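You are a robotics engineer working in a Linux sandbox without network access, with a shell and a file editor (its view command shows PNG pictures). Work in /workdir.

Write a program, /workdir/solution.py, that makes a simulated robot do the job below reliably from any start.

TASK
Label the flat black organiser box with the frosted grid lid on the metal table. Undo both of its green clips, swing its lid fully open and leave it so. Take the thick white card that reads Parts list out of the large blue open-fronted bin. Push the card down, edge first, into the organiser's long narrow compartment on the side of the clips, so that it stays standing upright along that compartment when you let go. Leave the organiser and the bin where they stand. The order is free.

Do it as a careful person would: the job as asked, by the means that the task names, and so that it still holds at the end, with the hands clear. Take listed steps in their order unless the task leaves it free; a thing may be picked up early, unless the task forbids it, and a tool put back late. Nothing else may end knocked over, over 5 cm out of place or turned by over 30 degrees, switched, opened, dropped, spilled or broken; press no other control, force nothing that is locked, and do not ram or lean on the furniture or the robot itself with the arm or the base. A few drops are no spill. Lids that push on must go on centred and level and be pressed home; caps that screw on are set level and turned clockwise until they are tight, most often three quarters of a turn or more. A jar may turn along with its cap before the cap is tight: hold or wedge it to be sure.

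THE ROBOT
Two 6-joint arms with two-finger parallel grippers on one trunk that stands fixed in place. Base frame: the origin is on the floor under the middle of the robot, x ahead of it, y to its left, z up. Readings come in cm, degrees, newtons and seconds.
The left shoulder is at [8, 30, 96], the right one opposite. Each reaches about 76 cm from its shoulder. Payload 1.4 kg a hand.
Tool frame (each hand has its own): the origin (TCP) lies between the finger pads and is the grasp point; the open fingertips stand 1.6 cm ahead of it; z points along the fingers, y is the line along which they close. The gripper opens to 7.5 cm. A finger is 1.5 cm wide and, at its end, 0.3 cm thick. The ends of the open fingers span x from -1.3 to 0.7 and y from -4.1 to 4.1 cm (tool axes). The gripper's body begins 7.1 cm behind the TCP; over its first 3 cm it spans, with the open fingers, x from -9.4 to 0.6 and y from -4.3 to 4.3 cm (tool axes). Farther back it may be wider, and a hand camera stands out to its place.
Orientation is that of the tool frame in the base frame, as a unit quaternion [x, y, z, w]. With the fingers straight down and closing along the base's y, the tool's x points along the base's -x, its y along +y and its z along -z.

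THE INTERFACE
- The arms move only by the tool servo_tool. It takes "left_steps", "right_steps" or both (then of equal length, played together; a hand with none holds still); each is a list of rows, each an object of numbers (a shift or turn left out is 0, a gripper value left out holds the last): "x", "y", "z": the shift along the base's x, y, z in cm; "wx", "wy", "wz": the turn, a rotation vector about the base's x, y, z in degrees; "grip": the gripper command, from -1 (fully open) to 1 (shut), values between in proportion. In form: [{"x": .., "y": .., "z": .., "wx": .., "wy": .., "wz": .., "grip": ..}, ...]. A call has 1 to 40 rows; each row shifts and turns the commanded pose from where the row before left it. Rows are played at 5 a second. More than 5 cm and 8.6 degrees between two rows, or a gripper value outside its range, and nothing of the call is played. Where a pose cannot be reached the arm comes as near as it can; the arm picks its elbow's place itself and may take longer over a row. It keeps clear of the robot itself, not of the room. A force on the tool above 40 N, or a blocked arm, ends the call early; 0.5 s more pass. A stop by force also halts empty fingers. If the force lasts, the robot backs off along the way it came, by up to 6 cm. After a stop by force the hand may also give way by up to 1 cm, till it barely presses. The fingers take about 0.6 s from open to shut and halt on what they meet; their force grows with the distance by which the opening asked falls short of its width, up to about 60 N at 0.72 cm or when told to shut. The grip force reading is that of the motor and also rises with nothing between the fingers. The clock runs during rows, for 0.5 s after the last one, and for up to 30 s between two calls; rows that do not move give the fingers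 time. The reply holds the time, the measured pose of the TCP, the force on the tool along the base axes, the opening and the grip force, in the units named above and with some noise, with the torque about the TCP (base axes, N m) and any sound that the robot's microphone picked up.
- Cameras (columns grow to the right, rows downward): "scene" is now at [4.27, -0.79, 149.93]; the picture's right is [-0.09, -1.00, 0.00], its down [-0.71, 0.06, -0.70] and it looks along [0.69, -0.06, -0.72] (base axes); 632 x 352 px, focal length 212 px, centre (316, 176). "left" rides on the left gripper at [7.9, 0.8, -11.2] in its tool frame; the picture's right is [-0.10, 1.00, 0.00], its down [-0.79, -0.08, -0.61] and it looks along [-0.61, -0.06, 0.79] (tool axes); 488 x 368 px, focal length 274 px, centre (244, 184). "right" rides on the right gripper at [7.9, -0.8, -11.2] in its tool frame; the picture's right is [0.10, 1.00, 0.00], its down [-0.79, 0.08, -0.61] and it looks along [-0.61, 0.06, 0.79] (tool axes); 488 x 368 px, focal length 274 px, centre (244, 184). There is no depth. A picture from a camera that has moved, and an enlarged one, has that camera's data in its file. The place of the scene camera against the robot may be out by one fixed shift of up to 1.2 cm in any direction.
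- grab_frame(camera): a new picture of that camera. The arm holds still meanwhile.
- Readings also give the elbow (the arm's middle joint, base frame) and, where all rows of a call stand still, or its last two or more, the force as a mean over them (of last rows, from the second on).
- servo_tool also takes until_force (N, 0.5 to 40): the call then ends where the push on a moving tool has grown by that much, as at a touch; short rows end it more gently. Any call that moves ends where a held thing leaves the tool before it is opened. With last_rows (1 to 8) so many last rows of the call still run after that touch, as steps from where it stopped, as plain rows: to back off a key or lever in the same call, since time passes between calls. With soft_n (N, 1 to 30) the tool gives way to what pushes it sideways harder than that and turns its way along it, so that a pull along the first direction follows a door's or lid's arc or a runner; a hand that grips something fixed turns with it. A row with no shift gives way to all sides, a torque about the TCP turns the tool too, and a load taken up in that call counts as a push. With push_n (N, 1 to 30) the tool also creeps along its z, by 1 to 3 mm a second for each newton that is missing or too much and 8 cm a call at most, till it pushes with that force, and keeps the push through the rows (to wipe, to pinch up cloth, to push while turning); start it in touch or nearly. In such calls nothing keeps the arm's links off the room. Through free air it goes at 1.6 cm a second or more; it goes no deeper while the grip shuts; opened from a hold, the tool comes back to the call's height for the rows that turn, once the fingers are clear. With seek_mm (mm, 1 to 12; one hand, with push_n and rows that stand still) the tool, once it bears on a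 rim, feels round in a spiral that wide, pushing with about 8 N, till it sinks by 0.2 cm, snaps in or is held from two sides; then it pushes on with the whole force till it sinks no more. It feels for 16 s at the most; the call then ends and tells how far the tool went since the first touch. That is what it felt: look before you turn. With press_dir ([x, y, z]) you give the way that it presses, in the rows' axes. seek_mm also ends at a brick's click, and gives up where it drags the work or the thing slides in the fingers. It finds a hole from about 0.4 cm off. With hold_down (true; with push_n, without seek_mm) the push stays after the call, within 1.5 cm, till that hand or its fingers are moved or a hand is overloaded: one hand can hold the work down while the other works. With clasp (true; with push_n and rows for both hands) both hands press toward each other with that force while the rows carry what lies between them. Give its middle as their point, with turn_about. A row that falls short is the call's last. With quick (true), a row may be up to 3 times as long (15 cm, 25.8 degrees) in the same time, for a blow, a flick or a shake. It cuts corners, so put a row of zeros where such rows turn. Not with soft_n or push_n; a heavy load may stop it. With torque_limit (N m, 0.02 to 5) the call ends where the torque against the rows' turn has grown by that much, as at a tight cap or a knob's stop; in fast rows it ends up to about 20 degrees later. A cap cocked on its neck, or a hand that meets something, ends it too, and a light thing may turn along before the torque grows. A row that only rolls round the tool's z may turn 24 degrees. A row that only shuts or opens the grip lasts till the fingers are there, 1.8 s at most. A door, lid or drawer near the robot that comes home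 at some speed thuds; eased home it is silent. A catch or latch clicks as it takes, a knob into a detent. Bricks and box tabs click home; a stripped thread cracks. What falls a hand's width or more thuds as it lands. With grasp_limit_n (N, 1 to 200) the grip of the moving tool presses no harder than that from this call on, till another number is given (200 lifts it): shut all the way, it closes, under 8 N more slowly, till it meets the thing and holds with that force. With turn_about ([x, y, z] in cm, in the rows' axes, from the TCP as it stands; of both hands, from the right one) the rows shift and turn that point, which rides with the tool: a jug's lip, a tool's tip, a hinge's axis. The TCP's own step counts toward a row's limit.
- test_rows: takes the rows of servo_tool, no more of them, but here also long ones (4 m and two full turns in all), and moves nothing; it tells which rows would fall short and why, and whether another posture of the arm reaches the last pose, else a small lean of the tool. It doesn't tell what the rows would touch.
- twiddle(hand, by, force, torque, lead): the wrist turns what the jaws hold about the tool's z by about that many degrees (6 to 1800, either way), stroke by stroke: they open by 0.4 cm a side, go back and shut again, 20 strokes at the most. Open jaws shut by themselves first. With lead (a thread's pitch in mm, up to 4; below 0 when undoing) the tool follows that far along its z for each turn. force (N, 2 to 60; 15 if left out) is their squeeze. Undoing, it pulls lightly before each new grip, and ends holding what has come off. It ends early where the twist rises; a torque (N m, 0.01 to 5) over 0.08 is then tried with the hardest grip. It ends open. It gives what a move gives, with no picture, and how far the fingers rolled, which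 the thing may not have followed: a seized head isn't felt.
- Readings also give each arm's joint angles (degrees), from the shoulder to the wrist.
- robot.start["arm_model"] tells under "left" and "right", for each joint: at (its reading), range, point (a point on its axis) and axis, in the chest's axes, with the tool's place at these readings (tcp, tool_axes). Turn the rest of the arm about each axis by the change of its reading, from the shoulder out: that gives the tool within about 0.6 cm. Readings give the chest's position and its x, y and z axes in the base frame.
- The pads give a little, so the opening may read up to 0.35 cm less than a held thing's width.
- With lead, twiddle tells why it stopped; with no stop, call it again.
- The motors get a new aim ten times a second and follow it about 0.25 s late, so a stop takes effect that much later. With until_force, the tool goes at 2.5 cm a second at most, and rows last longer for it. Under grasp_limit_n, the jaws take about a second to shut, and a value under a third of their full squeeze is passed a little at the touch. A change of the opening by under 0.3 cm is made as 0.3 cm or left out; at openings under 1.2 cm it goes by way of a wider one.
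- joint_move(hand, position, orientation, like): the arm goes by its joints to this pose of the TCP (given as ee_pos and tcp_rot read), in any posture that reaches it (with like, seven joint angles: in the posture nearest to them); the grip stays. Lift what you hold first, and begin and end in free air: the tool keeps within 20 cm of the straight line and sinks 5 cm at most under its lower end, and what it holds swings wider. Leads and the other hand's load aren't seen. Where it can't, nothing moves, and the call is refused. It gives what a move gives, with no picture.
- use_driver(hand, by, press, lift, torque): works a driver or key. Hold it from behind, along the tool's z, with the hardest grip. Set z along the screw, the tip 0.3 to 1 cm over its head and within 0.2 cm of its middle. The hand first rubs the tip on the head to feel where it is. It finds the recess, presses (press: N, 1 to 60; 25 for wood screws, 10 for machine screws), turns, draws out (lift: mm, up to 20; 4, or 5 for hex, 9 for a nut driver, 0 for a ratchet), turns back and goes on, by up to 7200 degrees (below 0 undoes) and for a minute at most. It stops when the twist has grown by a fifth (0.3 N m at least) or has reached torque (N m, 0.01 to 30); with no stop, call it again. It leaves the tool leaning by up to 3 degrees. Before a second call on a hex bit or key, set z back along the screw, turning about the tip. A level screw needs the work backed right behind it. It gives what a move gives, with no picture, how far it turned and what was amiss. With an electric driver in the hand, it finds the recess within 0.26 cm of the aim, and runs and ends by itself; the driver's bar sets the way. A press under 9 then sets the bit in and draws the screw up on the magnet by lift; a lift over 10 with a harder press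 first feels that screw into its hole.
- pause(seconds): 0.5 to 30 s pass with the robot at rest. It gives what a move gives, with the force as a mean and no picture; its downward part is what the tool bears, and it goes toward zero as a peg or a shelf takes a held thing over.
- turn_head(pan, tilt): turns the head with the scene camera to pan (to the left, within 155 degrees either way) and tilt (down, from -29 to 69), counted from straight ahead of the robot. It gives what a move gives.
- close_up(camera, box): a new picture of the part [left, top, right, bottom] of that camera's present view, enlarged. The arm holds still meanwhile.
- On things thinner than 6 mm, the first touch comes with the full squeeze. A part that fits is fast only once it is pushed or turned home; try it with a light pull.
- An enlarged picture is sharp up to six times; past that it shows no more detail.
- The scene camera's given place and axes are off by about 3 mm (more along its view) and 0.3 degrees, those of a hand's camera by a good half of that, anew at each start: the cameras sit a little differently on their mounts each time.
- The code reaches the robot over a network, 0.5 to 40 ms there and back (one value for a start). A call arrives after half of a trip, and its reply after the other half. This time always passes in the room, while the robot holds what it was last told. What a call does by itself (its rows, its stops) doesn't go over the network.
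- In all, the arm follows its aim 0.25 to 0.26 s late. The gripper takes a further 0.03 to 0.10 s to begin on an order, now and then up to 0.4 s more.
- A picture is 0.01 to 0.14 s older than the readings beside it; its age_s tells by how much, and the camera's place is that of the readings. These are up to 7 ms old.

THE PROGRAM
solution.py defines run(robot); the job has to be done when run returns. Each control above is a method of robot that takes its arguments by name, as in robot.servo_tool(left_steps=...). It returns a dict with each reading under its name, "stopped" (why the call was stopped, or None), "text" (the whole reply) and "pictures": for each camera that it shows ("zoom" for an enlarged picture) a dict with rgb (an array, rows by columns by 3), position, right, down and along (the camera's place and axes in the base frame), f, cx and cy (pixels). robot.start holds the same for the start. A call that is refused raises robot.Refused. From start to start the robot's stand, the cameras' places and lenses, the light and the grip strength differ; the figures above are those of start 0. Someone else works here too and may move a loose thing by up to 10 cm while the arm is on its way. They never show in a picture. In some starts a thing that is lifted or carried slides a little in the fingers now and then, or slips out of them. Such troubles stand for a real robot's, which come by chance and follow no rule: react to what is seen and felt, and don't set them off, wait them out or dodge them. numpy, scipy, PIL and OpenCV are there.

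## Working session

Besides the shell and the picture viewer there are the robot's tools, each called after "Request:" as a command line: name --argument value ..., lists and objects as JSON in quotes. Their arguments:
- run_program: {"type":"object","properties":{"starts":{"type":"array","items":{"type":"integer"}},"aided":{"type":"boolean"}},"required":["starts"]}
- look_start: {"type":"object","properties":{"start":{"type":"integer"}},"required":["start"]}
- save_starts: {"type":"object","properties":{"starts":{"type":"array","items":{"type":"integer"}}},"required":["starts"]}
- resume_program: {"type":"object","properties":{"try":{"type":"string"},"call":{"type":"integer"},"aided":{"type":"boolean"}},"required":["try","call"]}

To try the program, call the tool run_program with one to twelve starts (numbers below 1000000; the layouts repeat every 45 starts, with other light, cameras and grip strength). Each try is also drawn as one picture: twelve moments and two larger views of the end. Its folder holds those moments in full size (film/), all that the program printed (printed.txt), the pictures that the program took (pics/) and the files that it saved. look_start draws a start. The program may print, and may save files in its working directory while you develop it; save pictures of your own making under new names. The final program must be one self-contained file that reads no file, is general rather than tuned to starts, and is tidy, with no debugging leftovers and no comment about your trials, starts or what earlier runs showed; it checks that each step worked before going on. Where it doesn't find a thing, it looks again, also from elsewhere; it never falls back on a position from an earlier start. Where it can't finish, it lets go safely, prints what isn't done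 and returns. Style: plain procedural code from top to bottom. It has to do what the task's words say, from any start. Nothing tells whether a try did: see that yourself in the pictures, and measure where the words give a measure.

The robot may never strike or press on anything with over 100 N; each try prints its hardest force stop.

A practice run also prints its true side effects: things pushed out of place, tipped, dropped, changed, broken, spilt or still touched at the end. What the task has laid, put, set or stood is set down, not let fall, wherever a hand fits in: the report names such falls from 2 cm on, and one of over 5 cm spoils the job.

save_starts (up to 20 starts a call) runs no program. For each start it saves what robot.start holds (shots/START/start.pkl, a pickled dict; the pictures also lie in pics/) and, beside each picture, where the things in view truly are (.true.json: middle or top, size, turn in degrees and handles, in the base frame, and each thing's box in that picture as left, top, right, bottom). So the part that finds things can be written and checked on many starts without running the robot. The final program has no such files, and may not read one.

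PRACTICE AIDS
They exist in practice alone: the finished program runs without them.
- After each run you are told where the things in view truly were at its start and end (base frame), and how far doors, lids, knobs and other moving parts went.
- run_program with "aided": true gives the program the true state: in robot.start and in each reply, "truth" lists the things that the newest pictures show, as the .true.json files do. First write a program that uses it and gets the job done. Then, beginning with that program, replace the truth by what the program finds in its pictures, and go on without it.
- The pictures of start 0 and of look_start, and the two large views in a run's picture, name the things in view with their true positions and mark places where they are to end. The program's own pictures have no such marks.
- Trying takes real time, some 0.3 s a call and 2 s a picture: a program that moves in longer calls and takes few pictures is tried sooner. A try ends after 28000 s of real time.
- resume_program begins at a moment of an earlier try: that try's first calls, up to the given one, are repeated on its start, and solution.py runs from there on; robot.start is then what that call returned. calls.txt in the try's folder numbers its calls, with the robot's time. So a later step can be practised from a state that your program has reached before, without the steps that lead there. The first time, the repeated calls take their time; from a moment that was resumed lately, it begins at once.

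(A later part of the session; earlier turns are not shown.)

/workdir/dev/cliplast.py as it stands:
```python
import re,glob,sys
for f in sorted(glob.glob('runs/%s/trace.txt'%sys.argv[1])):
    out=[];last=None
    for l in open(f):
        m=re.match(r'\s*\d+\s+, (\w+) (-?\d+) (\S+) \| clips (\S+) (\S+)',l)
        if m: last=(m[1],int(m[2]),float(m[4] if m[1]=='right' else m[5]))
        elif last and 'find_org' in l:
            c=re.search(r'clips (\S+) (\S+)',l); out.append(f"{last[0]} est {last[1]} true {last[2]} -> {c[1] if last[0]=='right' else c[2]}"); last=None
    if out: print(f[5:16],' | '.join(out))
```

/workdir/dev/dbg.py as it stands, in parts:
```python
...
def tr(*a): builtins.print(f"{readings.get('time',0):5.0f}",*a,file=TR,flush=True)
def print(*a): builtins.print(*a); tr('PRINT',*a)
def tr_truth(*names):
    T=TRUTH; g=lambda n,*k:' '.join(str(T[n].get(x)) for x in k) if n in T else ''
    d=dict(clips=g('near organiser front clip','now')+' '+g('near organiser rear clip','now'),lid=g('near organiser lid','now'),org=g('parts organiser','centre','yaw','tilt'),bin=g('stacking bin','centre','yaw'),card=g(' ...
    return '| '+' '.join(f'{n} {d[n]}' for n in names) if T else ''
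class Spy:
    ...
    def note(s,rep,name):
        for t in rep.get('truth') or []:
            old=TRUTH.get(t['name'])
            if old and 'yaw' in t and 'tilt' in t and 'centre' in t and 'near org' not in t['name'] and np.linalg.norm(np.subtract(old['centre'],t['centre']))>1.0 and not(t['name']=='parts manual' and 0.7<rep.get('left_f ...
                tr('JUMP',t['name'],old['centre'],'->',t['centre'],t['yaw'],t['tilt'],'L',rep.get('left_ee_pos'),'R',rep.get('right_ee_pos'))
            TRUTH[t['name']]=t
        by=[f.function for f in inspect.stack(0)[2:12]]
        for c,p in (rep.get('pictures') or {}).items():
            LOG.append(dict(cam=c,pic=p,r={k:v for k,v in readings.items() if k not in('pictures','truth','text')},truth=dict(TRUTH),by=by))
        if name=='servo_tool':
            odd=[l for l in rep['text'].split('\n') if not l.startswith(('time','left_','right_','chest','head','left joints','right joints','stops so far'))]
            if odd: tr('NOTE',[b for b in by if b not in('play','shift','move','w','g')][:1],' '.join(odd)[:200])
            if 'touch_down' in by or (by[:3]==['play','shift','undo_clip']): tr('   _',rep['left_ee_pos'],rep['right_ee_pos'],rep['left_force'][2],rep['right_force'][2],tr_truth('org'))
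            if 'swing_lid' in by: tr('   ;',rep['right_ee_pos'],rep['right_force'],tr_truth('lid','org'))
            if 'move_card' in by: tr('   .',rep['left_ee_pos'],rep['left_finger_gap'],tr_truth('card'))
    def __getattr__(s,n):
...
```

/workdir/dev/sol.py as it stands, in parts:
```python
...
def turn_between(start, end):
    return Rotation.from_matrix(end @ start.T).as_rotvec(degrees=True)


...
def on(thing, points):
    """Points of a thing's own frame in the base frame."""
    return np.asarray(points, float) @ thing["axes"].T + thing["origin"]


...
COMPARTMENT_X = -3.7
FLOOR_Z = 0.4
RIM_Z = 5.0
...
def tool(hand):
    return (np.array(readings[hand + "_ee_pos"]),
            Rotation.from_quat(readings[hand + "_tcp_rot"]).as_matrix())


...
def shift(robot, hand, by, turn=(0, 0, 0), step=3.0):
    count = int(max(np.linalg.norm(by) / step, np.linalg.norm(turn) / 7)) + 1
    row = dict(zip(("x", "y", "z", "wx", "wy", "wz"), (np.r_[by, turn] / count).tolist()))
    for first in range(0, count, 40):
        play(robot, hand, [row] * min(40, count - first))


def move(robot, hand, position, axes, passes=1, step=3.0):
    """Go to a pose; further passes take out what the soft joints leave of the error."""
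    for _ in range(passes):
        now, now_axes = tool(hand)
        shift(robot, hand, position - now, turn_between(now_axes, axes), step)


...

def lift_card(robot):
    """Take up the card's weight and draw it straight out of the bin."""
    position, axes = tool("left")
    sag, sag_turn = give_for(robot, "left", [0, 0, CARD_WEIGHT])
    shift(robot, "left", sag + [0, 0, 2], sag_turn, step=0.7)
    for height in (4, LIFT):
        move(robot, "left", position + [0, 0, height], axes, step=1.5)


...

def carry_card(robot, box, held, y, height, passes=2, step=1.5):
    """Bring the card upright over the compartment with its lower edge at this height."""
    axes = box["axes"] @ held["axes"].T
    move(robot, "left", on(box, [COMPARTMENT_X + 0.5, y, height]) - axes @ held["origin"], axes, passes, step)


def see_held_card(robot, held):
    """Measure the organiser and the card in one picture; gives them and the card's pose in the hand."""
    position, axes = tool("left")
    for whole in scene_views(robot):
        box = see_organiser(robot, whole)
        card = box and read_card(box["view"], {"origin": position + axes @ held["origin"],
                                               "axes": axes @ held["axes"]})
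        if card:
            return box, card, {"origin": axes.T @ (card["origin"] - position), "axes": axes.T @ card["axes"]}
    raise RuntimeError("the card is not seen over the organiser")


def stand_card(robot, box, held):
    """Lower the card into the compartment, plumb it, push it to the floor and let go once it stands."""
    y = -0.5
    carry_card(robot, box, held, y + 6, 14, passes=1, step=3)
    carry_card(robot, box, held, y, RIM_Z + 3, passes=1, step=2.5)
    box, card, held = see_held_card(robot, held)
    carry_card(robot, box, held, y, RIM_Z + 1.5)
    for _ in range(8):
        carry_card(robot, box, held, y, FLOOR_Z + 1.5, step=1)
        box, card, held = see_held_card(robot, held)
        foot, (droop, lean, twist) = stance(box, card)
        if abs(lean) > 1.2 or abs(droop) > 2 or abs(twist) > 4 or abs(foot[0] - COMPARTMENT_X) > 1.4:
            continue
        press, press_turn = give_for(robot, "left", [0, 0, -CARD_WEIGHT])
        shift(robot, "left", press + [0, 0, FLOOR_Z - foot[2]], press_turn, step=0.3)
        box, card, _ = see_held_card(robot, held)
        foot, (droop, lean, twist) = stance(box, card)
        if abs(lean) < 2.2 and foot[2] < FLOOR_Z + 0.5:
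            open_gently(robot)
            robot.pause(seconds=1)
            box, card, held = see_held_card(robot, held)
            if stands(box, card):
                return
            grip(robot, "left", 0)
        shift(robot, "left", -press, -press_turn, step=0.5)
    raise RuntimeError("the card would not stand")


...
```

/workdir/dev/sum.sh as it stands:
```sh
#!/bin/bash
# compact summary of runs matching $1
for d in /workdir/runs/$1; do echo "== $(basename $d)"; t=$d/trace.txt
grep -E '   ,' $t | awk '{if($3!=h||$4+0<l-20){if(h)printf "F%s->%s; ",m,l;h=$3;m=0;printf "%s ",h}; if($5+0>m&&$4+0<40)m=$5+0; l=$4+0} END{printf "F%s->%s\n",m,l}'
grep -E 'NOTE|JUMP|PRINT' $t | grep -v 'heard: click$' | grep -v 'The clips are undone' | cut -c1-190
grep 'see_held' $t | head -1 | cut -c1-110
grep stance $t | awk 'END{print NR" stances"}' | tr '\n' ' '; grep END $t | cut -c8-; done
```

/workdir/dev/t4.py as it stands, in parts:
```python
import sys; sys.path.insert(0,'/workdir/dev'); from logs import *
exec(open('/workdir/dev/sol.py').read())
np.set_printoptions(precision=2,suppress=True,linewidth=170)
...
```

Request:
run_program --starts '[6,22,23,24,25,26]' --aided true

```text
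start 6: the program ran to its end; ended at 232 s after 190 calls; force stops 0; side effects: none; picture: runs/036_start6/film.png
truly, at the start (base frame, cm): near organiser front clip middle [45.7, -23.0, 89.3], turned to 0.0 degrees (shut 0.0, open 75.0); near organiser rear clip middle [45.7, -7.0, 89.3], turned to 0.0 degrees (shut 0.0, open 75.0); near organiser lid middle [53.6, -15.0, 90.4], turned to -0.0 degrees (shut 0.0, open 105.0); parts manual middle [56.0, 8.9, 93.6], turned -90.0 degrees; parts organiser middle [54.0, -15.0, 87.5], turned 0.0 degrees; stacking bin middle [56.0, 17.0, 91.2], turned -90.0 degrees; front pull cord middle [73.7, -22.5, 86.1]; cabinet latch middle [42.6, 54.7, 59.5], turned to -0.0 degrees (shut 0.0, open 90.0); lid pull block middle [78.5, -21.2, 86.8], turned -90.0 degrees; rear pull cord middle [80.5, -21.0, 86.2]; control cabinet door middle [43.0, 32.1, 47.0], turned to 0.0 degrees (shut 0.0, open 115.0)
truly, at the end (base frame, cm): near organiser front clip middle [44.6, -23.0, 87.0], turned to 75.0 degrees (shut 0.0, open 75.0); near organiser rear clip middle [45.1, -7.0, 87.0], turned to 75.0 degrees (shut 0.0, open 75.0); near organiser lid middle [64.2, -15.7, 97.8], turned to 105.0 degrees (shut 0.0, open 105.0); parts manual middle [51.2, -15.8, 93.6], turned 177.0 degrees; near organiser compartment top [51.0, -15.3, 85.4], turned -2.0 degrees; stacking bin middle [56.1, 13.8, 91.2], turned -87.0 degrees; parts organiser middle [54.7, -15.4, 87.5], turned -2.0 degrees
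truly, parts that move: near organiser front clip turns from 0 (shut) to 75 (open) degrees: 0 at the start, 0 to 75 on the way, 75 at the end; near organiser rear clip turns from 0 (shut) to 75 (open) degrees: 0 at the start, 0 to 75 on the way, 75 at the end; near organiser lid turns from 0 (shut) to 105 (open) degrees: -0 at the start, -0 to 105 on the way, 105 at the end; cabinet latch turns from 0 (shut) to 90 (open) degrees: -0 at the start, -0 to -0 on the way, -0 at the end; control cabinet door turns from 0 (shut) to 115 (open) degrees: 0 at the start, 0 to 0 on the way, 0 at the end; waffle iron lid turns from 0 (shut) to 100 (open) degrees: -0 at the start, -0 to -0 on the way, -0 at the end; browning dial turns from 0 (shut) to 240 (open) degrees: 0 at the start, 0 to 0 on the way, 0 at the end
Looking again: the right hand was stopped: stopped in row 4 (right hand): the held thing left the tool; the commanded pose is now the measured one
Looking again: the right hand was stopped: stopped in row 4 (right hand): the held thing left the tool; the commanded pose is now the measured one
The clips are undone, the lid is open and the card stands in the organiser.

start 22: the program ran to its end; ended at 191 s after 170 calls; force stops 0; side effects: none; picture: runs/036_start22/film.png
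truly, at the start (base frame, cm): near organiser front clip middle [45.7, -18.0, 89.3], turned to 0.0 degrees (shut 0.0, open 75.0); near organiser rear clip middle [45.7, -2.0, 89.3], turned to 0.0 degrees (shut 0.0, open 75.0); near organiser lid middle [53.6, -10.0, 90.4], turned to -0.0 degrees (shut 0.0, open 105.0); parts manual middle [56.0, 13.9, 93.6], turned -90.0 degrees; near organiser compartment top [50.3, -10.0, 85.4], turned 0.0 degrees; parts organiser middle [54.0, -10.0, 87.5], turned 0.0 degrees; stacking bin middle [56.0, 22.0, 91.2], turned -90.0 degrees; front pull cord middle [73.7, -17.5, 86.1]; lid pull block middle [78.5, -16.2, 86.8], turned -90.0 degrees; cabinet latch middle [42.6, 59.7, 59.5], turned to -0.0 degrees (shut 0.0, open 90.0); rear pull cord middle [80.5, -16.0, 86.2]; control cabinet door middle [43.0, 37.1, 47.0], turned to 0.0 degrees (shut 0.0, open 115.0)
truly, at the end (base frame, cm): near organiser front clip middle [45.0, -18.3, 87.0], turned to 75.0 degrees (shut 0.0, open 75.0); near organiser rear clip middle [44.6, -2.3, 87.0], turned to 75.0 degrees (shut 0.0, open 75.0); near organiser lid middle [64.1, -9.8, 97.8], turned to 105.0 degrees (shut 0.0, open 105.0); parts manual middle [51.1, -10.6, 93.6], turned -178.0 degrees; near organiser compartment top [50.9, -10.1, 85.4], turned 1.0 degrees; stacking bin middle [56.0, 22.0, 91.2], turned -90.0 degrees; parts organiser middle [54.6, -10.0, 87.5], turned 1.0 degrees
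truly, parts that move: near organiser front clip turns from 0 (shut) to 75 (open) degrees: 0 at the start, 0 to 75 on the way, 75 at the end; near organiser rear clip turns from 0 (shut) to 75 (open) degrees: 0 at the start, 0 to 75 on the way, 75 at the end; near organiser lid turns from 0 (shut) to 105 (open) degrees: -0 at the start, -0 to 105 on the way, 105 at the end; cabinet latch turns from 0 (shut) to 90 (open) degrees: -0 at the start, -0 to -0 on the way, -0 at the end; control cabinet door turns from 0 (shut) to 115 (open) degrees: 0 at the start, 0 to 0 on the way, 0 at the end; waffle iron lid turns from 0 (shut) to 100 (open) degrees: -0 at the start, -0 to -0 on the way, -0 at the end; browning dial turns from 0 (shut) to 240 (open) degrees: 0 at the start, 0 to 0 on the way, 0 at the end
The clips are undone, the lid is open and the card stands in the organiser.

start 23: the program ran to its end; ended at 203 s after 172 calls; force stops 0; side effects: none; picture: runs/036_start23/film.png
truly, at the start (base frame, cm): near organiser front clip middle [50.7, -18.0, 89.3], turned to 0.0 degrees (shut 0.0, open 75.0); near organiser rear clip middle [50.7, -2.0, 89.3], turned to 0.0 degrees (shut 0.0, open 75.0); near organiser lid middle [58.6, -10.0, 90.4], turned to -0.0 degrees (shut 0.0, open 105.0); parts manual middle [61.0, 13.9, 93.6], turned -90.0 degrees; stacking bin middle [61.0, 22.0, 91.2], turned -90.0 degrees; parts organiser middle [59.0, -10.0, 87.5], turned 0.0 degrees; front pull cord middle [78.7, -17.5, 86.1]; cabinet latch middle [47.6, 59.7, 59.5], turned to -0.0 degrees (shut 0.0, open 90.0); round flask middle [81.8, 39.5, 91.8], turned -90.0 degrees; control cabinet door middle [48.0, 37.1, 47.0], turned to 0.0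 degrees (shut 0.0, open 115.0); small bin middle [83.8, 39.5, 87.8], turned -91.0 degrees
truly, at the end (base frame, cm): near organiser front clip middle [49.8, -18.2, 87.0], turned to 75.0 degrees (shut 0.0, open 75.0); near organiser rear clip middle [49.7, -2.2, 87.0], turned to 75.0 degrees (shut 0.0, open 75.0); near organiser lid middle [69.1, -10.1, 97.8], turned to 105.0 degrees (shut 0.0, open 105.0); parts manual middle [55.6, -10.9, 93.6], turned 180.0 degrees; near organiser compartment top [55.9, -10.2, 85.4], turned 0.0 degrees; stacking bin middle [61.0, 22.0, 91.2], turned -90.0 degrees
truly, parts that move: near organiser front clip turns from 0 (shut) to 75 (open) degrees: 0 at the start, 0 to 75 on the way, 75 at the end; near organiser rear clip turns from 0 (shut) to 75 (open) degrees: 0 at the start, 0 to 75 on the way, 75 at the end; near organiser lid turns from 0 (shut) to 105 (open) degrees: -0 at the start, -0 to 105 on the way, 105 at the end; cabinet latch turns from 0 (shut) to 90 (open) degrees: -0 at the start, -0 to -0 on the way, -0 at the end; control cabinet door turns from 0 (shut) to 115 (open) degrees: 0 at the start, 0 to 0 on the way, 0 at the end; waffle iron lid turns from 0 (shut) to 100 (open) degrees: -0 at the start, -0 to -0 on the way, -0 at the end; browning dial turns from 0 (shut) to 240 (open) degrees: 0 at the start, 0 to 0 on the way, 0 at the end
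The clips are undone, the lid is open and the card stands in the organiser.

start 24: the program ran to its end; ended at 216 s after 194 calls; force stops 0; side effects: none; picture: runs/036_start24/film.png
truly, at the start (base frame, cm): near organiser front clip middle [40.7, -18.0, 89.3], turned to 0.0 degrees (shut 0.0, open 75.0); near organiser rear clip middle [40.7, -2.0, 89.3], turned to 0.0 degrees (shut 0.0, open 75.0); near organiser lid middle [48.6, -10.0, 90.4], turned to -0.0 degrees (shut 0.0, open 105.0); parts manual middle [51.0, 13.9, 93.6], turned -90.0 degrees; parts organiser middle [49.0, -10.0, 87.5], turned 0.0 degrees; stacking bin middle [51.0, 22.0, 91.2], turned -90.0 degrees; front pull cord middle [68.7, -17.5, 86.1]; lid pull block middle [73.5, -16.2, 86.8], turned -90.0 degrees; rear pull cord middle [75.5, -16.0, 86.2]; waffle iron lid middle [79.5, -34.6, 92.5], turned to -0.0 degrees (shut 0.0, open 100.0); waffle iron middle [79.9, -34.6, 87.7], turned -90.0 degrees; browning dial middle [80.5, -34.6, 95.4], turned to 0.0 degrees (shut 0.0, open 240.0); cabinet latch middle [37.6, 59.7, 59.5], turned to -0.0 degrees (shut 0.0, open 90.0); round flask middle [71.8, 39.5, 91.8], turned -90.0 degrees; control cabinet door middle [38.0, 37.1, 47.0], turned to 0.0 degrees (shut 0.0, open 115.0); paper towel middle [82.8, -34.0, 85.0], its own corners [[65.8, -23.0, 85.0], [65.8, -45.0, 85.0], [99.8, -45.0, 85.0], [99.8, -23.0, 85.0]], 100% lying open
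truly, at the end (base frame, cm): near organiser front clip middle [39.8, -18.1, 87.0], turned to 75.0 degrees (shut 0.0, open 75.0); near organiser rear clip middle [39.6, -2.1, 87.0], turned to 75.0 degrees (shut 0.0, open 75.0); near organiser lid middle [59.1, -9.7, 97.8], turned to 105.0 degrees (shut 0.0, open 105.0); parts manual middle [45.8, -10.6, 93.6], turned -180.0 degrees; near organiser compartment top [45.8, -10.0, 85.4], turned 1.0 degrees; stacking bin middle [51.0, 22.0, 91.2], turned -90.0 degrees; parts organiser middle [49.5, -9.9, 87.5], turned 1.0 degrees
truly, parts that move: near organiser front clip turns from 0 (shut) to 75 (open) degrees: 0 at the start, 0 to 75 on the way, 75 at the end; near organiser rear clip turns from 0 (shut) to 75 (open) degrees: 0 at the start, 0 to 75 on the way, 75 at the end; near organiser lid turns from 0 (shut) to 105 (open) degrees: -0 at the start, -0 to 105 on the way, 105 at the end; waffle iron lid turns from 0 (shut) to 100 (open) degrees: -0 at the start, -0 to -0 on the way, -0 at the end; browning dial turns from 0 (shut) to 240 (open) degrees: 0 at the start, 0 to 0 on the way, 0 at the end; cabinet latch turns from 0 (shut) to 90 (open) degrees: -0 at the start, -0 to -0 on the way, -0 at the end; control cabinet door turns from 0 (shut) to 115 (open) degrees: 0 at the start, 0 to 0 on the way, 0 at the end
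Looking again: the left hand was stopped: stopped in row 2 (left hand): the held thing left the tool; the commanded pose is now the measured one
The clips are undone, the lid is open and the card stands in the organiser.

start 25: the program ran to its end; ended at 188 s after 171 calls; force stops 0; side effects: none; picture: runs/036_start25/film.png
truly, at the start (base frame, cm): near organiser front clip middle [40.7, -13.0, 89.3], turned to 0.0 degrees (shut 0.0, open 75.0); near organiser rear clip middle [40.7, 3.0, 89.3], turned to 0.0 degrees (shut 0.0, open 75.0); near organiser lid middle [48.6, -5.0, 90.4], turned to -0.0 degrees (shut 0.0, open 105.0); parts manual middle [51.0, 18.9, 93.6], turned -90.0 degrees; stacking bin middle [51.0, 27.0, 91.2], turned -90.0 degrees; parts organiser middle [49.0, -5.0, 87.5], turned 0.0 degrees; front pull cord middle [68.7, -12.5, 86.1]; lid pull block middle [73.5, -11.2, 86.8], turned -90.0 degrees; waffle iron lid middle [79.5, -29.6, 92.5], turned to -0.0 degrees (shut 0.0, open 100.0); waffle iron middle [79.9, -29.6, 87.7], turned -90.0 degrees; rear pull cord middle [75.5, -11.0, 86.2]; browning dial middle [80.5, -29.6, 95.4], turned to 0.0 degrees (shut 0.0, open 240.0); paper towel middle [82.8, -29.0, 85.0], its own corners [[65.8, -18.0, 85.0], [65.8, -40.0, 85.0], [99.8, -40.0, 85.0], [99.8, -18.0, 85.0]], 100% lying open; round flask middle [71.8, 44.5, 91.8], turned -90.0 degrees; control cabinet door middle [38.0, 42.1, 47.0], turned to 0.0 degrees (shut 0.0, open 115.0)
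truly, at the end (base frame, cm): near organiser front clip middle [39.9, -13.1, 87.0], turned to 75.0 degrees (shut 0.0, open 75.0); near organiser rear clip middle [39.4, 2.9, 87.0], turned to 75.0 degrees (shut 0.0, open 75.0); near organiser lid middle [59.0, -4.5, 97.8], turned to 105.0 degrees (shut 0.0, open 105.0); parts manual middle [45.5, -5.5, 93.6], turned -179.0 degrees; near organiser compartment top [45.7, -4.9, 85.4], turned 2.0 degrees; stacking bin middle [51.0, 27.0, 91.2], turned -90.0 degrees; parts organiser middle [49.4, -4.8, 87.5], turned 2.0 degrees
truly, parts that move: near organiser front clip turns from 0 (shut) to 75 (open) degrees: 0 at the start, 0 to 75 on the way, 75 at the end; near organiser rear clip turns from 0 (shut) to 75 (open) degrees: 0 at the start, 0 to 75 on the way, 75 at the end; near organiser lid turns from 0 (shut) to 105 (open) degrees: -0 at the start, -0 to 105 on the way, 105 at the end; waffle iron lid turns from 0 (shut) to 100 (open) degrees: -0 at the start, -0 to -0 on the way, -0 at the end; browning dial turns from 0 (shut) to 240 (open) degrees: 0 at the start, 0 to 0 on the way, 0 at the end; control cabinet door turns from 0 (shut) to 115 (open) degrees: 0 at the start, 0 to 0 on the way, 0 at the end
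The clips are undone, the lid is open and the card stands in the organiser.

start 26: the program ran to its end; ended at 196 s after 171 calls; force stops 0; side effects: none; picture: runs/036_start26/film.png
truly, at the start (base frame, cm): near organiser front clip middle [45.7, -23.0, 89.3], turned to 0.0 degrees (shut 0.0, open 75.0); near organiser rear clip middle [45.7, -7.0, 89.3], turned to 0.0 degrees (shut 0.0, open 75.0); near organiser lid middle [53.6, -15.0, 90.4], turned to -0.0 degrees (shut 0.0, open 105.0); parts manual middle [56.0, 8.9, 93.6], turned -90.0 degrees; parts organiser middle [54.0, -15.0, 87.5], turned 0.0 degrees; stacking bin middle [56.0, 17.0, 91.2], turned -90.0 degrees; front pull cord middle [73.7, -22.5, 86.1]; lid pull block middle [78.5, -21.2, 86.8], turned -90.0 degrees; cabinet latch middle [42.6, 54.7, 59.5], turned to -0.0 degrees (shut 0.0, open 90.0); rear pull cord middle [80.5, -21.0, 86.2]; control cabinet door middle [43.0, 32.1, 47.0], turned to 0.0 degrees (shut 0.0, open 115.0)
truly, at the end (base frame, cm): near organiser front clip middle [44.6, -23.0, 87.0], turned to 75.0 degrees (shut 0.0, open 75.0); near organiser rear clip middle [44.4, -7.0, 87.0], turned to 75.0 degrees (shut 0.0, open 75.0); near organiser lid middle [63.9, -14.8, 97.8], turned to 105.0 degrees (shut 0.0, open 105.0); parts manual middle [50.9, -15.5, 93.6], turned -179.0 degrees; near organiser compartment top [50.6, -14.9, 85.4], turned 1.0 degrees; stacking bin middle [56.0, 17.0, 91.2], turned -90.0 degrees; parts organiser middle [54.3, -14.9, 87.5], turned 1.0 degrees
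truly, parts that move: near organiser front clip turns from 0 (shut) to 75 (open) degrees: 0 at the start, 0 to 75 on the way, 75 at the end; near organiser rear clip turns from 0 (shut) to 75 (open) degrees: 0 at the start, 0 to 75 on the way, 75 at the end; near organiser lid turns from 0 (shut) to 105 (open) degrees: -0 at the start, -0 to 105 on the way, 105 at the end; cabinet latch turns from 0 (shut) to 90 (open) degrees: -0 at the start, -0 to -0 on the way, -0 at the end; control cabinet door turns from 0 (shut) to 115 (open) degrees: 0 at the start, 0 to 0 on the way, 0 at the end; waffle iron lid turns from 0 (shut) to 100 (open) degrees: -0 at the start, -0 to -0 on the way, -0 at the end; browning dial turns from 0 (shut) to 240 (open) degrees: 0 at the start, 0 to 0 on the way, 0 at the end
The clips are undone, the lid is open and the card stands in the organiser.
```

```bash
cd /workdir; python3 dev/cliplast.py '036*'; dev/sum.sh '036_*' | grep -E '==|NOTE|JUMP|PRINT|F[0-9]' | cut -c1-170; for d in runs/036_*; do grep find_organiser $d/trace.txt | sed 's/.*| org//; s/clips.*//' | tr '\n' '|'; echo; done
```

```text
036_start22 left est 76 true 75.0 -> 75.0 | right est 83 true 75.0 -> 75.0
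036_start23 left est 83 true 75.0 -> 75.0 | right est 86 true 75.0 -> 75.0
036_start24 left est 84 true 75.0 -> 75.0 | right est 86 true 75.0 -> 75.0
036_start25 left est 84 true 75.0 -> 75.0 | right est 85 true 75.0 -> 75.0
036_start26 right est 84 true 75.0 -> 75.0 | left est 84 true 75.0 -> 75.0
036_start6/ right est 55 true 47.6 -> 62.7 | left est 83 true 75.0 -> 75.0 | right est 64 true 63.4 -> 75.0
== 036_start22
left F6->76; right F6.5->83
== 036_start23
left F7->83; right F5.5->86
  174 NOTE ['carry_card'] left hand out of reach, approached as far as the arm can: row 13 (row 13: the arm is stretched; short by 0.7 cm and 4.0 degrees)
== 036_start24
left F4->84; right F6->86
  163 JUMP parts manual [51.2, 13.0, 95.3] -> [49.4, 13.2, 93.7] -90.0 1 L [49.37, 13.13, 105.4] R [26.66, -38.24, 104.11]
  163 NOTE ['lift_card'] stopped in row 2 (left hand): the held thing left the tool; the commanded pose is now the measured one
  169 PRINT Looking again: the left hand was stopped: stopped in row 2 (left hand): the held thing left the tool; the commanded pose is now the measured one
== 036_start25
left F5->84; right F5->85
== 036_start26
right F4.5->84; left F5->84
== 036_start6
right F3.5->55; left F6->83; right F0->64
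   36 NOTE ['swing_clip'] stopped in row 4 (right hand): the held thing left the tool; the commanded pose is now the measured one
   43 PRINT Looking again: the right hand was stopped: stopped in row 4 (right hand): the held thing left the tool; the commanded pose is now the measured one
  137 NOTE ['swing_clip'] stopped in row 4 (right hand): the held thing left the tool; the commanded pose is now the measured one
  144 PRINT Looking again: the right hand was stopped: stopped in row 4 (right hand): the held thing left the tool; the commanded pose is now the measured one
  210 JUMP stacking bin [56.0, 17.0, 91.2] -> [56.1, 13.8, 91.2] -87.0 0 L [51.59, -12.61, 107.76] R [26.85, -38.06, 104.01]
 [54.0, -10.0, 87.5] 0.0 0 | [54.1, -10.0, 87.5] 0.0 0 | [54.3, -10.0, 87.5] 1.0 0 | [54.6, -10.0, 87.5] 1.0 0 | [54.6, -10.0, 87.5] 1.0 0 |
 [59.0, -10.0, 87.5] 0.0 0 | [59.2, -10.1, 87.5] -1.0 0 | [59.3, -10.1, 87.5] 0.0 0 | [59.6, -10.1, 87.5] 0.0 0 | [59.6, -10.1, 87.5] 0.0 0 |
 [49.0, -10.0, 87.5] 0.0 0 | [49.0, -10.0, 87.5] 0.0 0 | [49.3, -9.9, 87.5] 1.0 0 | [49.5, -9.9, 87.5] 1.0 0 | [49.5, -9.9, 87.5] 1.0 0 | [49.5, -9.9, 87.5] 1.0 0 |
 [49.0, -5.0, 87.5] 0.0 0 | [49.0, -5.0, 87.5] 0.0 0 | [49.4, -4.8, 87.5] 2.0 0 | [49.4, -4.8, 87.5] 2.0 0 | [49.4, -4.8, 87.5] 2.0 0 |
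 [54.0, -15.0, 87.5] 0.0 0 | [54.2, -14.9, 87.5] 1.0 0 | [54.3, -14.9, 87.5] 1.0 0 | [54.3, -14.9, 87.5] 1.0 0 | [54.3, -14.9, 87.5] 1.0 0 |
 [54.0, -15.0, 87.5] 0.0 0 | [54.0, -15.0, 87.5] 0.0 0 | [54.6, -15.4, 87.5] -2.0 0 | [54.6, -15.4, 87.5] -2.0 0 | [54.7, -15.4, 87.5] -2.0 0 | [54.7, -15.4, 87.5] -2.0 0 |
```

```bash
cd /workdir; awk '$1>=196 && $1<=216' runs/036_start6/trace.txt | cut -c1-130; python3 - <<'E'
import re,glob,numpy as np
for f in sorted(glob.glob('/workdir/runs/0[23]*/trace.txt')):
    L=[l for l in open(f)]
    rows=[re.match(r'\s*(\d+)\s+\. \[(.*?)\] ([\d.]+) \| card \[(.*?)\] (\S+) (\S+) \[(.*?)\]',l) for l in L]
    rows=[m for m in rows if m and .9<float(m[3])<1.35]
    for a,b in zip(rows,rows[1:]):
        if abs(float(a[5])+90)<20 and abs(abs(float(b[5]))-180)<20:
            print(f[14:25],'top',eval(a[7])[0]-85,'wp1',round(eval(b[7])[0]-85,1),'tilt',b[6],end=' ; ')
E
```

```text
  196    . [45.86, 9.4, 101.21] 7.5 | card [56.0, 8.9, 93.6] -90.0 0 [85.4, 101.9]
  197 sight left blueness [ 1.6   1.81 -2.03  2.98  1.49  2.78] 0.9
  197    . [45.85, 9.45, 101.14] 5.49 | card [56.0, 8.9, 93.6] -90.0 0 [85.4, 101.9]
  198    . [52.02, 7.66, 102.37] 5.49 | card [56.0, 8.9, 93.6] -90.0 0 [85.4, 101.9]
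  199    . [52.25, 7.65, 102.5] 5.49 | card [56.0, 8.9, 93.6] -90.0 0 [85.4, 101.9]
  200    . [52.25, 7.61, 102.47] 1.15 | card [56.0, 8.0, 93.7] -93.0 1 [85.4, 102.0]
  201    . [52.48, 7.55, 103.95] 1.15 | card [56.1, 7.9, 94.9] -94.0 1 [86.6, 103.3]
  203    . [52.43, 7.53, 106.5] 1.15 | card [56.2, 7.9, 97.5] -93.0 1 [89.2, 105.8]
  204    . [52.49, 7.59, 119.37] 1.15 | card [56.4, 7.9, 110.5] -93.0 1 [102.1, 118.9]
  206    . [52.55, -6.29, 115.67] 1.15 | card [51.4, -8.2, 103.3] 178.0 15 [94.9, 111.7]
  210 JUMP stacking bin [56.0, 17.0, 91.2] -> [56.1, 13.8, 91.2] -87.0 0 L [51.59, -12.61, 107.76] R [26.85, -38.06, 104.01]
  210    . [51.59, -12.61, 107.76] 1.15 | card [51.2, -14.1, 99.3] 175.0 9 [90.9, 107.7]
  211 see_held_card moved in hand [-0.58  1.36 -1.46] [-1.85  6.95 -2.53]
  211    . [50.77, -14.54, 105.14] 1.15 | card [51.7, -16.3, 98.7] 177.0 2 [90.2, 107.1]
  213    . [50.57, -14.43, 109.05] 1.15 | card [51.7, -16.2, 100.2] 177.0 1 [91.9, 108.5]
  214    . [50.45, -14.3, 103.35] 1.15 | card [51.4, -15.9, 94.6] 177.0 1 [86.2, 103.0]
  215    . [50.51, -14.38, 103.54] 1.15 | card [51.5, -16.0, 94.7] 178.0 1 [86.3, 103.1]
  216 see_held_card moved in hand [ 0.1  -0.09 -0.6 ] [ 0.86  0.19 -0.76]
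  216 stance [-3.05 -0.61  1.48] [ 0.8  -0.16 -0.57] | card [51.5, -16.0, 94.7] 178.0 1 [86.3, 103.1]
  216    . [50.33, -14.26, 102.46] 1.15 | card [51.3, -15.9, 93.8] 178.0 1 [85.4, 102.2]
021_start1/ top 16.200000000000003 wp1 16.6 tilt 2 ; 021_start4/ top 16.299999999999997 wp1 15.1 tilt 7 ; 022_start10 top 16.5 wp1 16.6 tilt 1 ; 022_start11 top 16.599999999999994 wp1 14.7 tilt 6 ; 022_start3/ top 16.299999999999997 wp1 17.5 tilt 2 ; 022_start5/ top 16.700000000000003 wp1 16.2 tilt 1 ; 022_start7/ top 16.299999999999997 wp1 15.2 tilt 9 ; 022_start9/ top 16.599999999999994 wp1 15.4 tilt 7 ; 025_start16 top 16.200000000000003 wp1 14.8 tilt 7 ; 027_start16 top 16.700000000000003 wp1 15.0 tilt 8 ; 027_start6/ top 17.299999999999997 wp1 11.7 tilt 13 ; 028_start12 top 17.0 wp1 14.4 tilt 5 ; 028_start13 top 16.900000000000006 wp1 15.8 tilt 3 ; 028_start14 top 17.099999999999994 wp1 14.8 tilt 8 ; 028_start15 top 16.700000000000003 wp1 13.9 tilt 8 ; 028_start17 top 16.5 wp1 16.5 tilt 1 ; 029_start14 top 16.700000000000003 wp1 15.1 tilt 8 ; 029_start15 top 16.5 wp1 14.3 tilt 8 ; 029_start8/ top 16.599999999999994 wp1 14.0 tilt 8 ; 030_start14 top 16.799999999999997 wp1 15.1 tilt 8 ; 030_start14 top 17.0 wp1 14.6 tilt 8 ; 033_start51 top 17.5 wp1 11.4 tilt 13 ; 034_start14 top 16.700000000000003 wp1 15.1 tilt 8 ; 034_start17 top 15.900000000000006 wp1 16.8 tilt 1 ; 034_start6/ top 17.0 wp1 11.7 tilt 13 ; 035_start14 top 16.5 wp1 15.0 tilt 8 ; 035_start17 top 16.299999999999997 wp1 16.8 tilt 1 ; 035_start3/ top 16.400000000000006 wp1 17.5 tilt 1 ; 035_start6/ top 17.299999999999997 wp1 11.5 tilt 12 ; 036_start22 top 16.599999999999994 wp1 15.4 tilt 5 ; 036_start23 top 16.700000000000003 wp1 14.2 tilt 7 ; 036_start24 top 16.400000000000006 wp1 15.2 tilt 4 ; 036_start25 top 16.5 wp1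 15.9 tilt 1 ; 036_start26 top 16.599999999999994 wp1 16.3 tilt 3 ; 036_start6/ top 17.099999999999994 wp1 9.9 tilt 15 ; 
```

```bash
cd /workdir; python3 - <<'E'
s=open('dev/sol.py').read()
def rep(a,b):
    global s
    assert s.count(a)==1,(s.count(a),a)
    s=s.replace(a,b)
a=s.index('def carry_card'); b=s.index('def see_held_card')
s=s[:a]+'''def over_compartment(box, held, height):
    """The hand's pose that holds the card upright over the compartment, its lower edge at this height."""
    axes = box["axes"] @ held["axes"].T
    return on(box, [COMPARTMENT_X + 0.5, -0.5, height]) - axes @ held["origin"], axes


def carry_card(robot, box, held):
    """Go the first half of the way level, to clear the bin's wall, and the second half downward."""
    position, axes = tool("left")
    goal, goal_axes = over_compartment(box, held, RIM_Z + 3)
    shift(robot, "left", (goal - position) * [0.5, 0.5, 0], turn_between(axes, goal_axes) / 2)
    move(robot, "left", goal, goal_axes, step=2.5)


'''+s[b:]
rep('''    y = -0.5
    carry_card(robot, box, held, y + 6, 14, passes=1, step=3)
    carry_card(robot, box, held, y, RIM_Z + 3, passes=1, step=2.5)
''','')
rep('''    carry_card(robot, box, held, y, RIM_Z + 1.5)
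''','''    move(robot, "left", *over_compartment(box, held, RIM_Z + 1.5), passes=2, step=1.5)
''')
rep('''        carry_card(robot, box, held, y, FLOOR_Z + 1.5, step=1)
''','''        move(robot, "left", *over_compartment(box, held, FLOOR_Z + 1.5), passes=2, step=1)
''')
rep('''        lift_card(robot)
        stand_card''','''        lift_card(robot)
        carry_card(robot, box, held)
        stand_card''')
open('dev/sol.py','w').write(s)
d=open('dev/dbg.py').read()
d=d.replace("tr('   .',rep['left_ee_pos'],rep['left_finger_gap'],tr_truth('card'))","tr('   .',rep['left_ee_pos'],rep['left_finger_gap'],tr_truth('card'),[round(a) for a in rep['left_joint angles']],tr_truth('bin'))")
open('dev/dbg.py','w').write(d)
E
cat dev/sol.py dev/dbg.py > solution.py; grep -n 'grab_frame' runs/036_start6/calls.txt | tail -9;  grep -n 'grab_frame' runs/036_start23/calls.txt | tail -9
```

```text
148:148 187.6 s grab_frame
150:150 188.1 s grab_frame
156:156 194.1 s grab_frame
159:159 196.7 s grab_frame
169:169 211.2 s grab_frame
175:175 216.2 s grab_frame
178:178 219.2 s grab_frame
184:184 224.1 s grab_frame
189:189 232.4 s grab_frame
128:128 155.2 s grab_frame
134:134 161.1 s grab_frame
137:137 163.7 s grab_frame
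147:147 178.5 s grab_frame
153:153 183.4 s grab_frame
157:157 185.5 s grab_frame
160:160 188.7 s grab_frame
166:166 194.7 s grab_frame
171:171 203.1 s grab_frame
```

Request:
resume_program --try "036_start6" --call 147 --aided true

```text
start 6: the program ran to its end; ended at 235 s after 47 calls; force stops 0; side effects: none; picture: runs/037_start6/film.png
truly, at the start (base frame, cm): near organiser front clip middle [45.7, -23.0, 89.3], turned to 0.0 degrees (shut 0.0, open 75.0); near organiser rear clip middle [45.7, -7.0, 89.3], turned to 0.0 degrees (shut 0.0, open 75.0); near organiser lid middle [53.6, -15.0, 90.4], turned to -0.0 degrees (shut 0.0, open 105.0); parts manual middle [56.0, 8.9, 93.6], turned -90.0 degrees; parts organiser middle [54.0, -15.0, 87.5], turned 0.0 degrees; stacking bin middle [56.0, 17.0, 91.2], turned -90.0 degrees; front pull cord middle [73.7, -22.5, 86.1]; cabinet latch middle [42.6, 54.7, 59.5], turned to -0.0 degrees (shut 0.0, open 90.0); lid pull block middle [78.5, -21.2, 86.8], turned -90.0 degrees; rear pull cord middle [80.5, -21.0, 86.2]; control cabinet door middle [43.0, 32.1, 47.0], turned to 0.0 degrees (shut 0.0, open 115.0)
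truly, at the end (base frame, cm): near organiser front clip middle [44.6, -23.0, 87.0], turned to 75.0 degrees (shut 0.0, open 75.0); near organiser rear clip middle [45.1, -7.0, 87.0], turned to 75.0 degrees (shut 0.0, open 75.0); near organiser lid middle [64.2, -15.7, 97.8], turned to 105.0 degrees (shut 0.0, open 105.0); parts manual middle [51.4, -15.7, 93.6], turned 178.0 degrees; near organiser compartment top [51.0, -15.3, 85.4], turned -2.0 degrees; stacking bin middle [56.0, 17.0, 91.2], turned -90.0 degrees; parts organiser middle [54.7, -15.4, 87.5], turned -2.0 degrees
truly, parts that move: near organiser front clip turns from 0 (shut) to 75 (open) degrees: 0 at the start, 0 to 75 on the way, 75 at the end; near organiser rear clip turns from 0 (shut) to 75 (open) degrees: 0 at the start, 0 to 75 on the way, 75 at the end; near organiser lid turns from 0 (shut) to 105 (open) degrees: -0 at the start, -0 to 105 on the way, 105 at the end; cabinet latch turns from 0 (shut) to 90 (open) degrees: -0 at the start, -0 to -0 on the way, -0 at the end; control cabinet door turns from 0 (shut) to 115 (open) degrees: 0 at the start, 0 to 0 on the way, 0 at the end; waffle iron lid turns from 0 (shut) to 100 (open) degrees: -0 at the start, -0 to -0 on the way, -0 at the end; browning dial turns from 0 (shut) to 240 (open) degrees: 0 at the start, 0 to 0 on the way, 0 at the end
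The clips are undone, the lid is open and the card stands in the organiser.
```

Request:
resume_program --try "036_start23" --call 125 --aided true

```text
start 23: the program ran to its end; ended at 326 s after 143 calls; force stops 0; side effects: none; picture: runs/038_start23/film.png
truly, at the start (base frame, cm): near organiser front clip middle [50.7, -18.0, 89.3], turned to 0.0 degrees (shut 0.0, open 75.0); near organiser rear clip middle [50.7, -2.0, 89.3], turned to 0.0 degrees (shut 0.0, open 75.0); near organiser lid middle [58.6, -10.0, 90.4], turned to -0.0 degrees (shut 0.0, open 105.0); parts manual middle [61.0, 13.9, 93.6], turned -90.0 degrees; stacking bin middle [61.0, 22.0, 91.2], turned -90.0 degrees; parts organiser middle [59.0, -10.0, 87.5], turned 0.0 degrees; front pull cord middle [78.7, -17.5, 86.1]; cabinet latch middle [47.6, 59.7, 59.5], turned to -0.0 degrees (shut 0.0, open 90.0); round flask middle [81.8, 39.5, 91.8], turned -90.0 degrees; control cabinet door middle [48.0, 37.1, 47.0], turned to 0.0 degrees (shut 0.0, open 115.0); small bin middle [83.8, 39.5, 87.8], turned -91.0 degrees
truly, at the end (base frame, cm): near organiser front clip middle [50.8, -18.9, 87.0], turned to 75.0 degrees (shut 0.0, open 75.0); near organiser rear clip middle [50.0, -2.9, 87.0], turned to 75.0 degrees (shut 0.0, open 75.0); near organiser lid middle [69.8, -10.0, 97.8], turned to 105.0 degrees (shut 0.0, open 105.0); parts manual middle [56.9, -11.3, 93.6], turned -178.0 degrees; near organiser compartment top [56.5, -10.6, 85.4], turned 3.0 degrees; stacking bin middle [61.0, 22.0, 91.2], turned -90.0 degrees
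truly, parts that move: near organiser front clip turns from 0 (shut) to 75 (open) degrees: 0 at the start, 0 to 75 on the way, 75 at the end; near organiser rear clip turns from 0 (shut) to 75 (open) degrees: 0 at the start, 0 to 75 on the way, 75 at the end; near organiser lid turns from 0 (shut) to 105 (open) degrees: -0 at the start, -0 to 105 on the way, 105 at the end; cabinet latch turns from 0 (shut) to 90 (open) degrees: -0 at the start, -0 to -0 on the way, -0 at the end; control cabinet door turns from 0 (shut) to 115 (open) degrees: 0 at the start, 0 to 0 on the way, 0 at the end; waffle iron lid turns from 0 (shut) to 100 (open) degrees: -0 at the start, -0 to -0 on the way, -0 at the end; browning dial turns from 0 (shut) to 240 (open) degrees: 0 at the start, 0 to 0 on the way, 0 at the end
The clips are undone, the lid is open and the card stands in the organiser.
```

```bash
cd /workdir; for d in runs/037_* runs/038_*; do grep -E ' 1\.1[0-9] \||NOTE|JUMP|see_held|stance' $d/trace.txt | sed 's/| card//; s/| bin//' | cut -c1-165 | sed -n '4,17p'; echo; done
```

```text
  204    . [52.46, 7.64, 119.43] 1.15  [56.3, 7.9, 110.4] -93.0 1 [102.1, 118.8] [35, 7, 0, 86, 6, 121, 8]  [56.0, 17.0, 91.2] -90.0
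  206    . [52.07, -2.47, 119.62] 1.15  [54.3, -4.6, 110.4] -138.0 7 [102.1, 118.7] [29, 16, 0, 74, 7, 70, 3]  [56.0, 17.0, 91.2] -90.0
  208    . [52.58, -12.36, 109.3] 1.15  [52.2, -14.1, 98.2] 176.0 10 [89.8, 106.7] [29, 53, 0, 38, 15, 25, -13]  [56.0, 17.0, 91.2] -90.0
  210 see_held_card moved in hand [-0.91  1.89 -4.3 ] [ 0.18 10.83 -2.2 ]
  210    . [49.85, -14.62, 109.71] 1.15  [51.1, -16.4, 102.0] 176.0 2 [93.7, 110.3] [33, 47, 0, 45, 17, 32, -22]  [56.0, 17.0, 91.2] -90.0
  212    . [50.0, -14.55, 109.33] 1.15  [51.4, -16.4, 100.3] 177.0 3 [92.0, 108.6] [33, 44, 0, 52, 11, 33, -22]  [56.0, 17.0, 91.2] -90.0
  213    . [50.07, -14.47, 105.93] 1.15  [51.5, -16.5, 96.9] 177.0 3 [88.5, 105.3] [33, 43, 0, 63, 0, 33, -21]  [56.0, 17.0, 91.2] -90.0
  214    . [50.0, -14.4, 105.79] 1.15  [51.3, -16.4, 96.8] 177.0 3 [88.5, 105.2] [33, 43, 0, 63, 0, 33, -22]  [56.0, 17.0, 91.2] -90.0
  215 see_held_card moved in hand [ 0.59 -0.86  2.  ] [-1.01 -3.71 -1.5 ]
  215 stance [-2.73 -1.3   3.61] [-0.97 -3.61 -1.34]  [51.3, -16.4, 96.8] 177.0 3 [88.5, 105.2]
  215    . [50.12, -13.93, 105.57] 1.15  [51.2, -15.9, 96.7] 178.0 1 [88.4, 105.0] [33, 43, 0, 63, 1, 33, -20]  [56.0, 17.0, 91.2] -90.0
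  217    . [50.44, -13.95, 105.24] 1.15  [51.5, -15.9, 96.5] 178.0 1 [88.1, 104.8] [32, 43, 0, 63, 0, 33, -19]  [56.0, 17.0, 91.2] -90.0
  218 see_held_card moved in hand [ 0.14 -0.07  0.27] [-0.1  -0.21  0.17]
  218 stance [-2.92 -0.77  3.16] [-0.73 -1.02  0.02]  [51.5, -15.9, 96.5] 178.0 1 [88.1, 104.8]

  295    . [58.77, 13.05, 116.96] 1.17  [61.3, 12.9, 109.8] -92.0 1 [101.5, 118.1] [24, 13, 0, 84, 2, 111, 6]  [61.0, 22.0, 91.2] -90.0
  297    . [57.61, 2.54, 118.07] 1.17  [59.3, 0.4, 110.9] -135.0 4 [102.5, 119.3] [21, 21, 0, 71, 5, 66, 2]  [61.0, 22.0, 91.2] -90.0
  299    . [57.48, -8.07, 109.47] 1.17  [57.4, -10.3, 100.2] -178.0 4 [91.8, 108.5] [23, 62, 0, 19, 25, 26, -12]  [61.0, 22.0, 91.2] -90.0
  301 see_held_card moved in hand [-0.83  1.01 -2.57] [ 1.58  5.34 -1.64]
  301    . [56.76, -9.05, 105.76] 1.17  [57.4, -11.4, 99.4] -178.0 1 [91.1, 107.7] [25, 56, 0, 38, 16, 28, -15]  [61.0, 22.0, 91.2] -90.0
  302    . [56.49, -8.99, 109.59] 1.13  [57.6, -11.1, 101.6] -178.0 4 [93.1, 110.0] [25, 52, 0, 39, 13, 28, -16]  [61.0, 22.0, 91.2] -90.0
  303    . [56.46, -8.91, 105.17] 1.13  [57.6, -11.0, 97.2] -177.0 4 [88.7, 105.6] [25, 49, 0, 54, 0, 29, -16]  [61.0, 22.0, 91.2] -90.0
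  305    . [56.42, -8.88, 104.93] 1.13  [57.4, -11.0, 97.0] -177.0 3 [88.6, 105.5] [25, 50, 0, 54, 0, 29, -15]  [61.0, 22.0, 91.2] -90.0
  306 see_held_card moved in hand [0.95 0.33 1.54] [ 1.89 -3.12 -0.13]
  306 stance [-2.36 -0.23  3.93] [ 1.7  -3.38  0.11]  [57.4, -11.0, 97.0] -177.0 3 [88.6, 105.5]
  306    . [56.34, -8.9, 103.82] 1.13  [57.0, -11.6, 96.0] -177.0 1 [87.6, 104.3] [25, 50, 0, 59, -9, 28, -9]  [61.0, 22.0, 91.2] -90.0
  307    . [56.4, -8.68, 103.41] 1.13  [57.0, -11.3, 95.7] -177.0 1 [87.3, 104.0] [24, 50, 0, 60, -9, 28, -9]  [61.0, 22.0, 91.2] -90.0
  308 see_held_card moved in hand [-0.11 -0.2   0.19] [-0.22 -0.3  -0.29]
  308 stance [-3.26 -0.76  2.6 ] [-0.47 -0.73 -0.08]  [57.0, -11.3, 95.6] -177.0 1 [87.3, 104.0]
```

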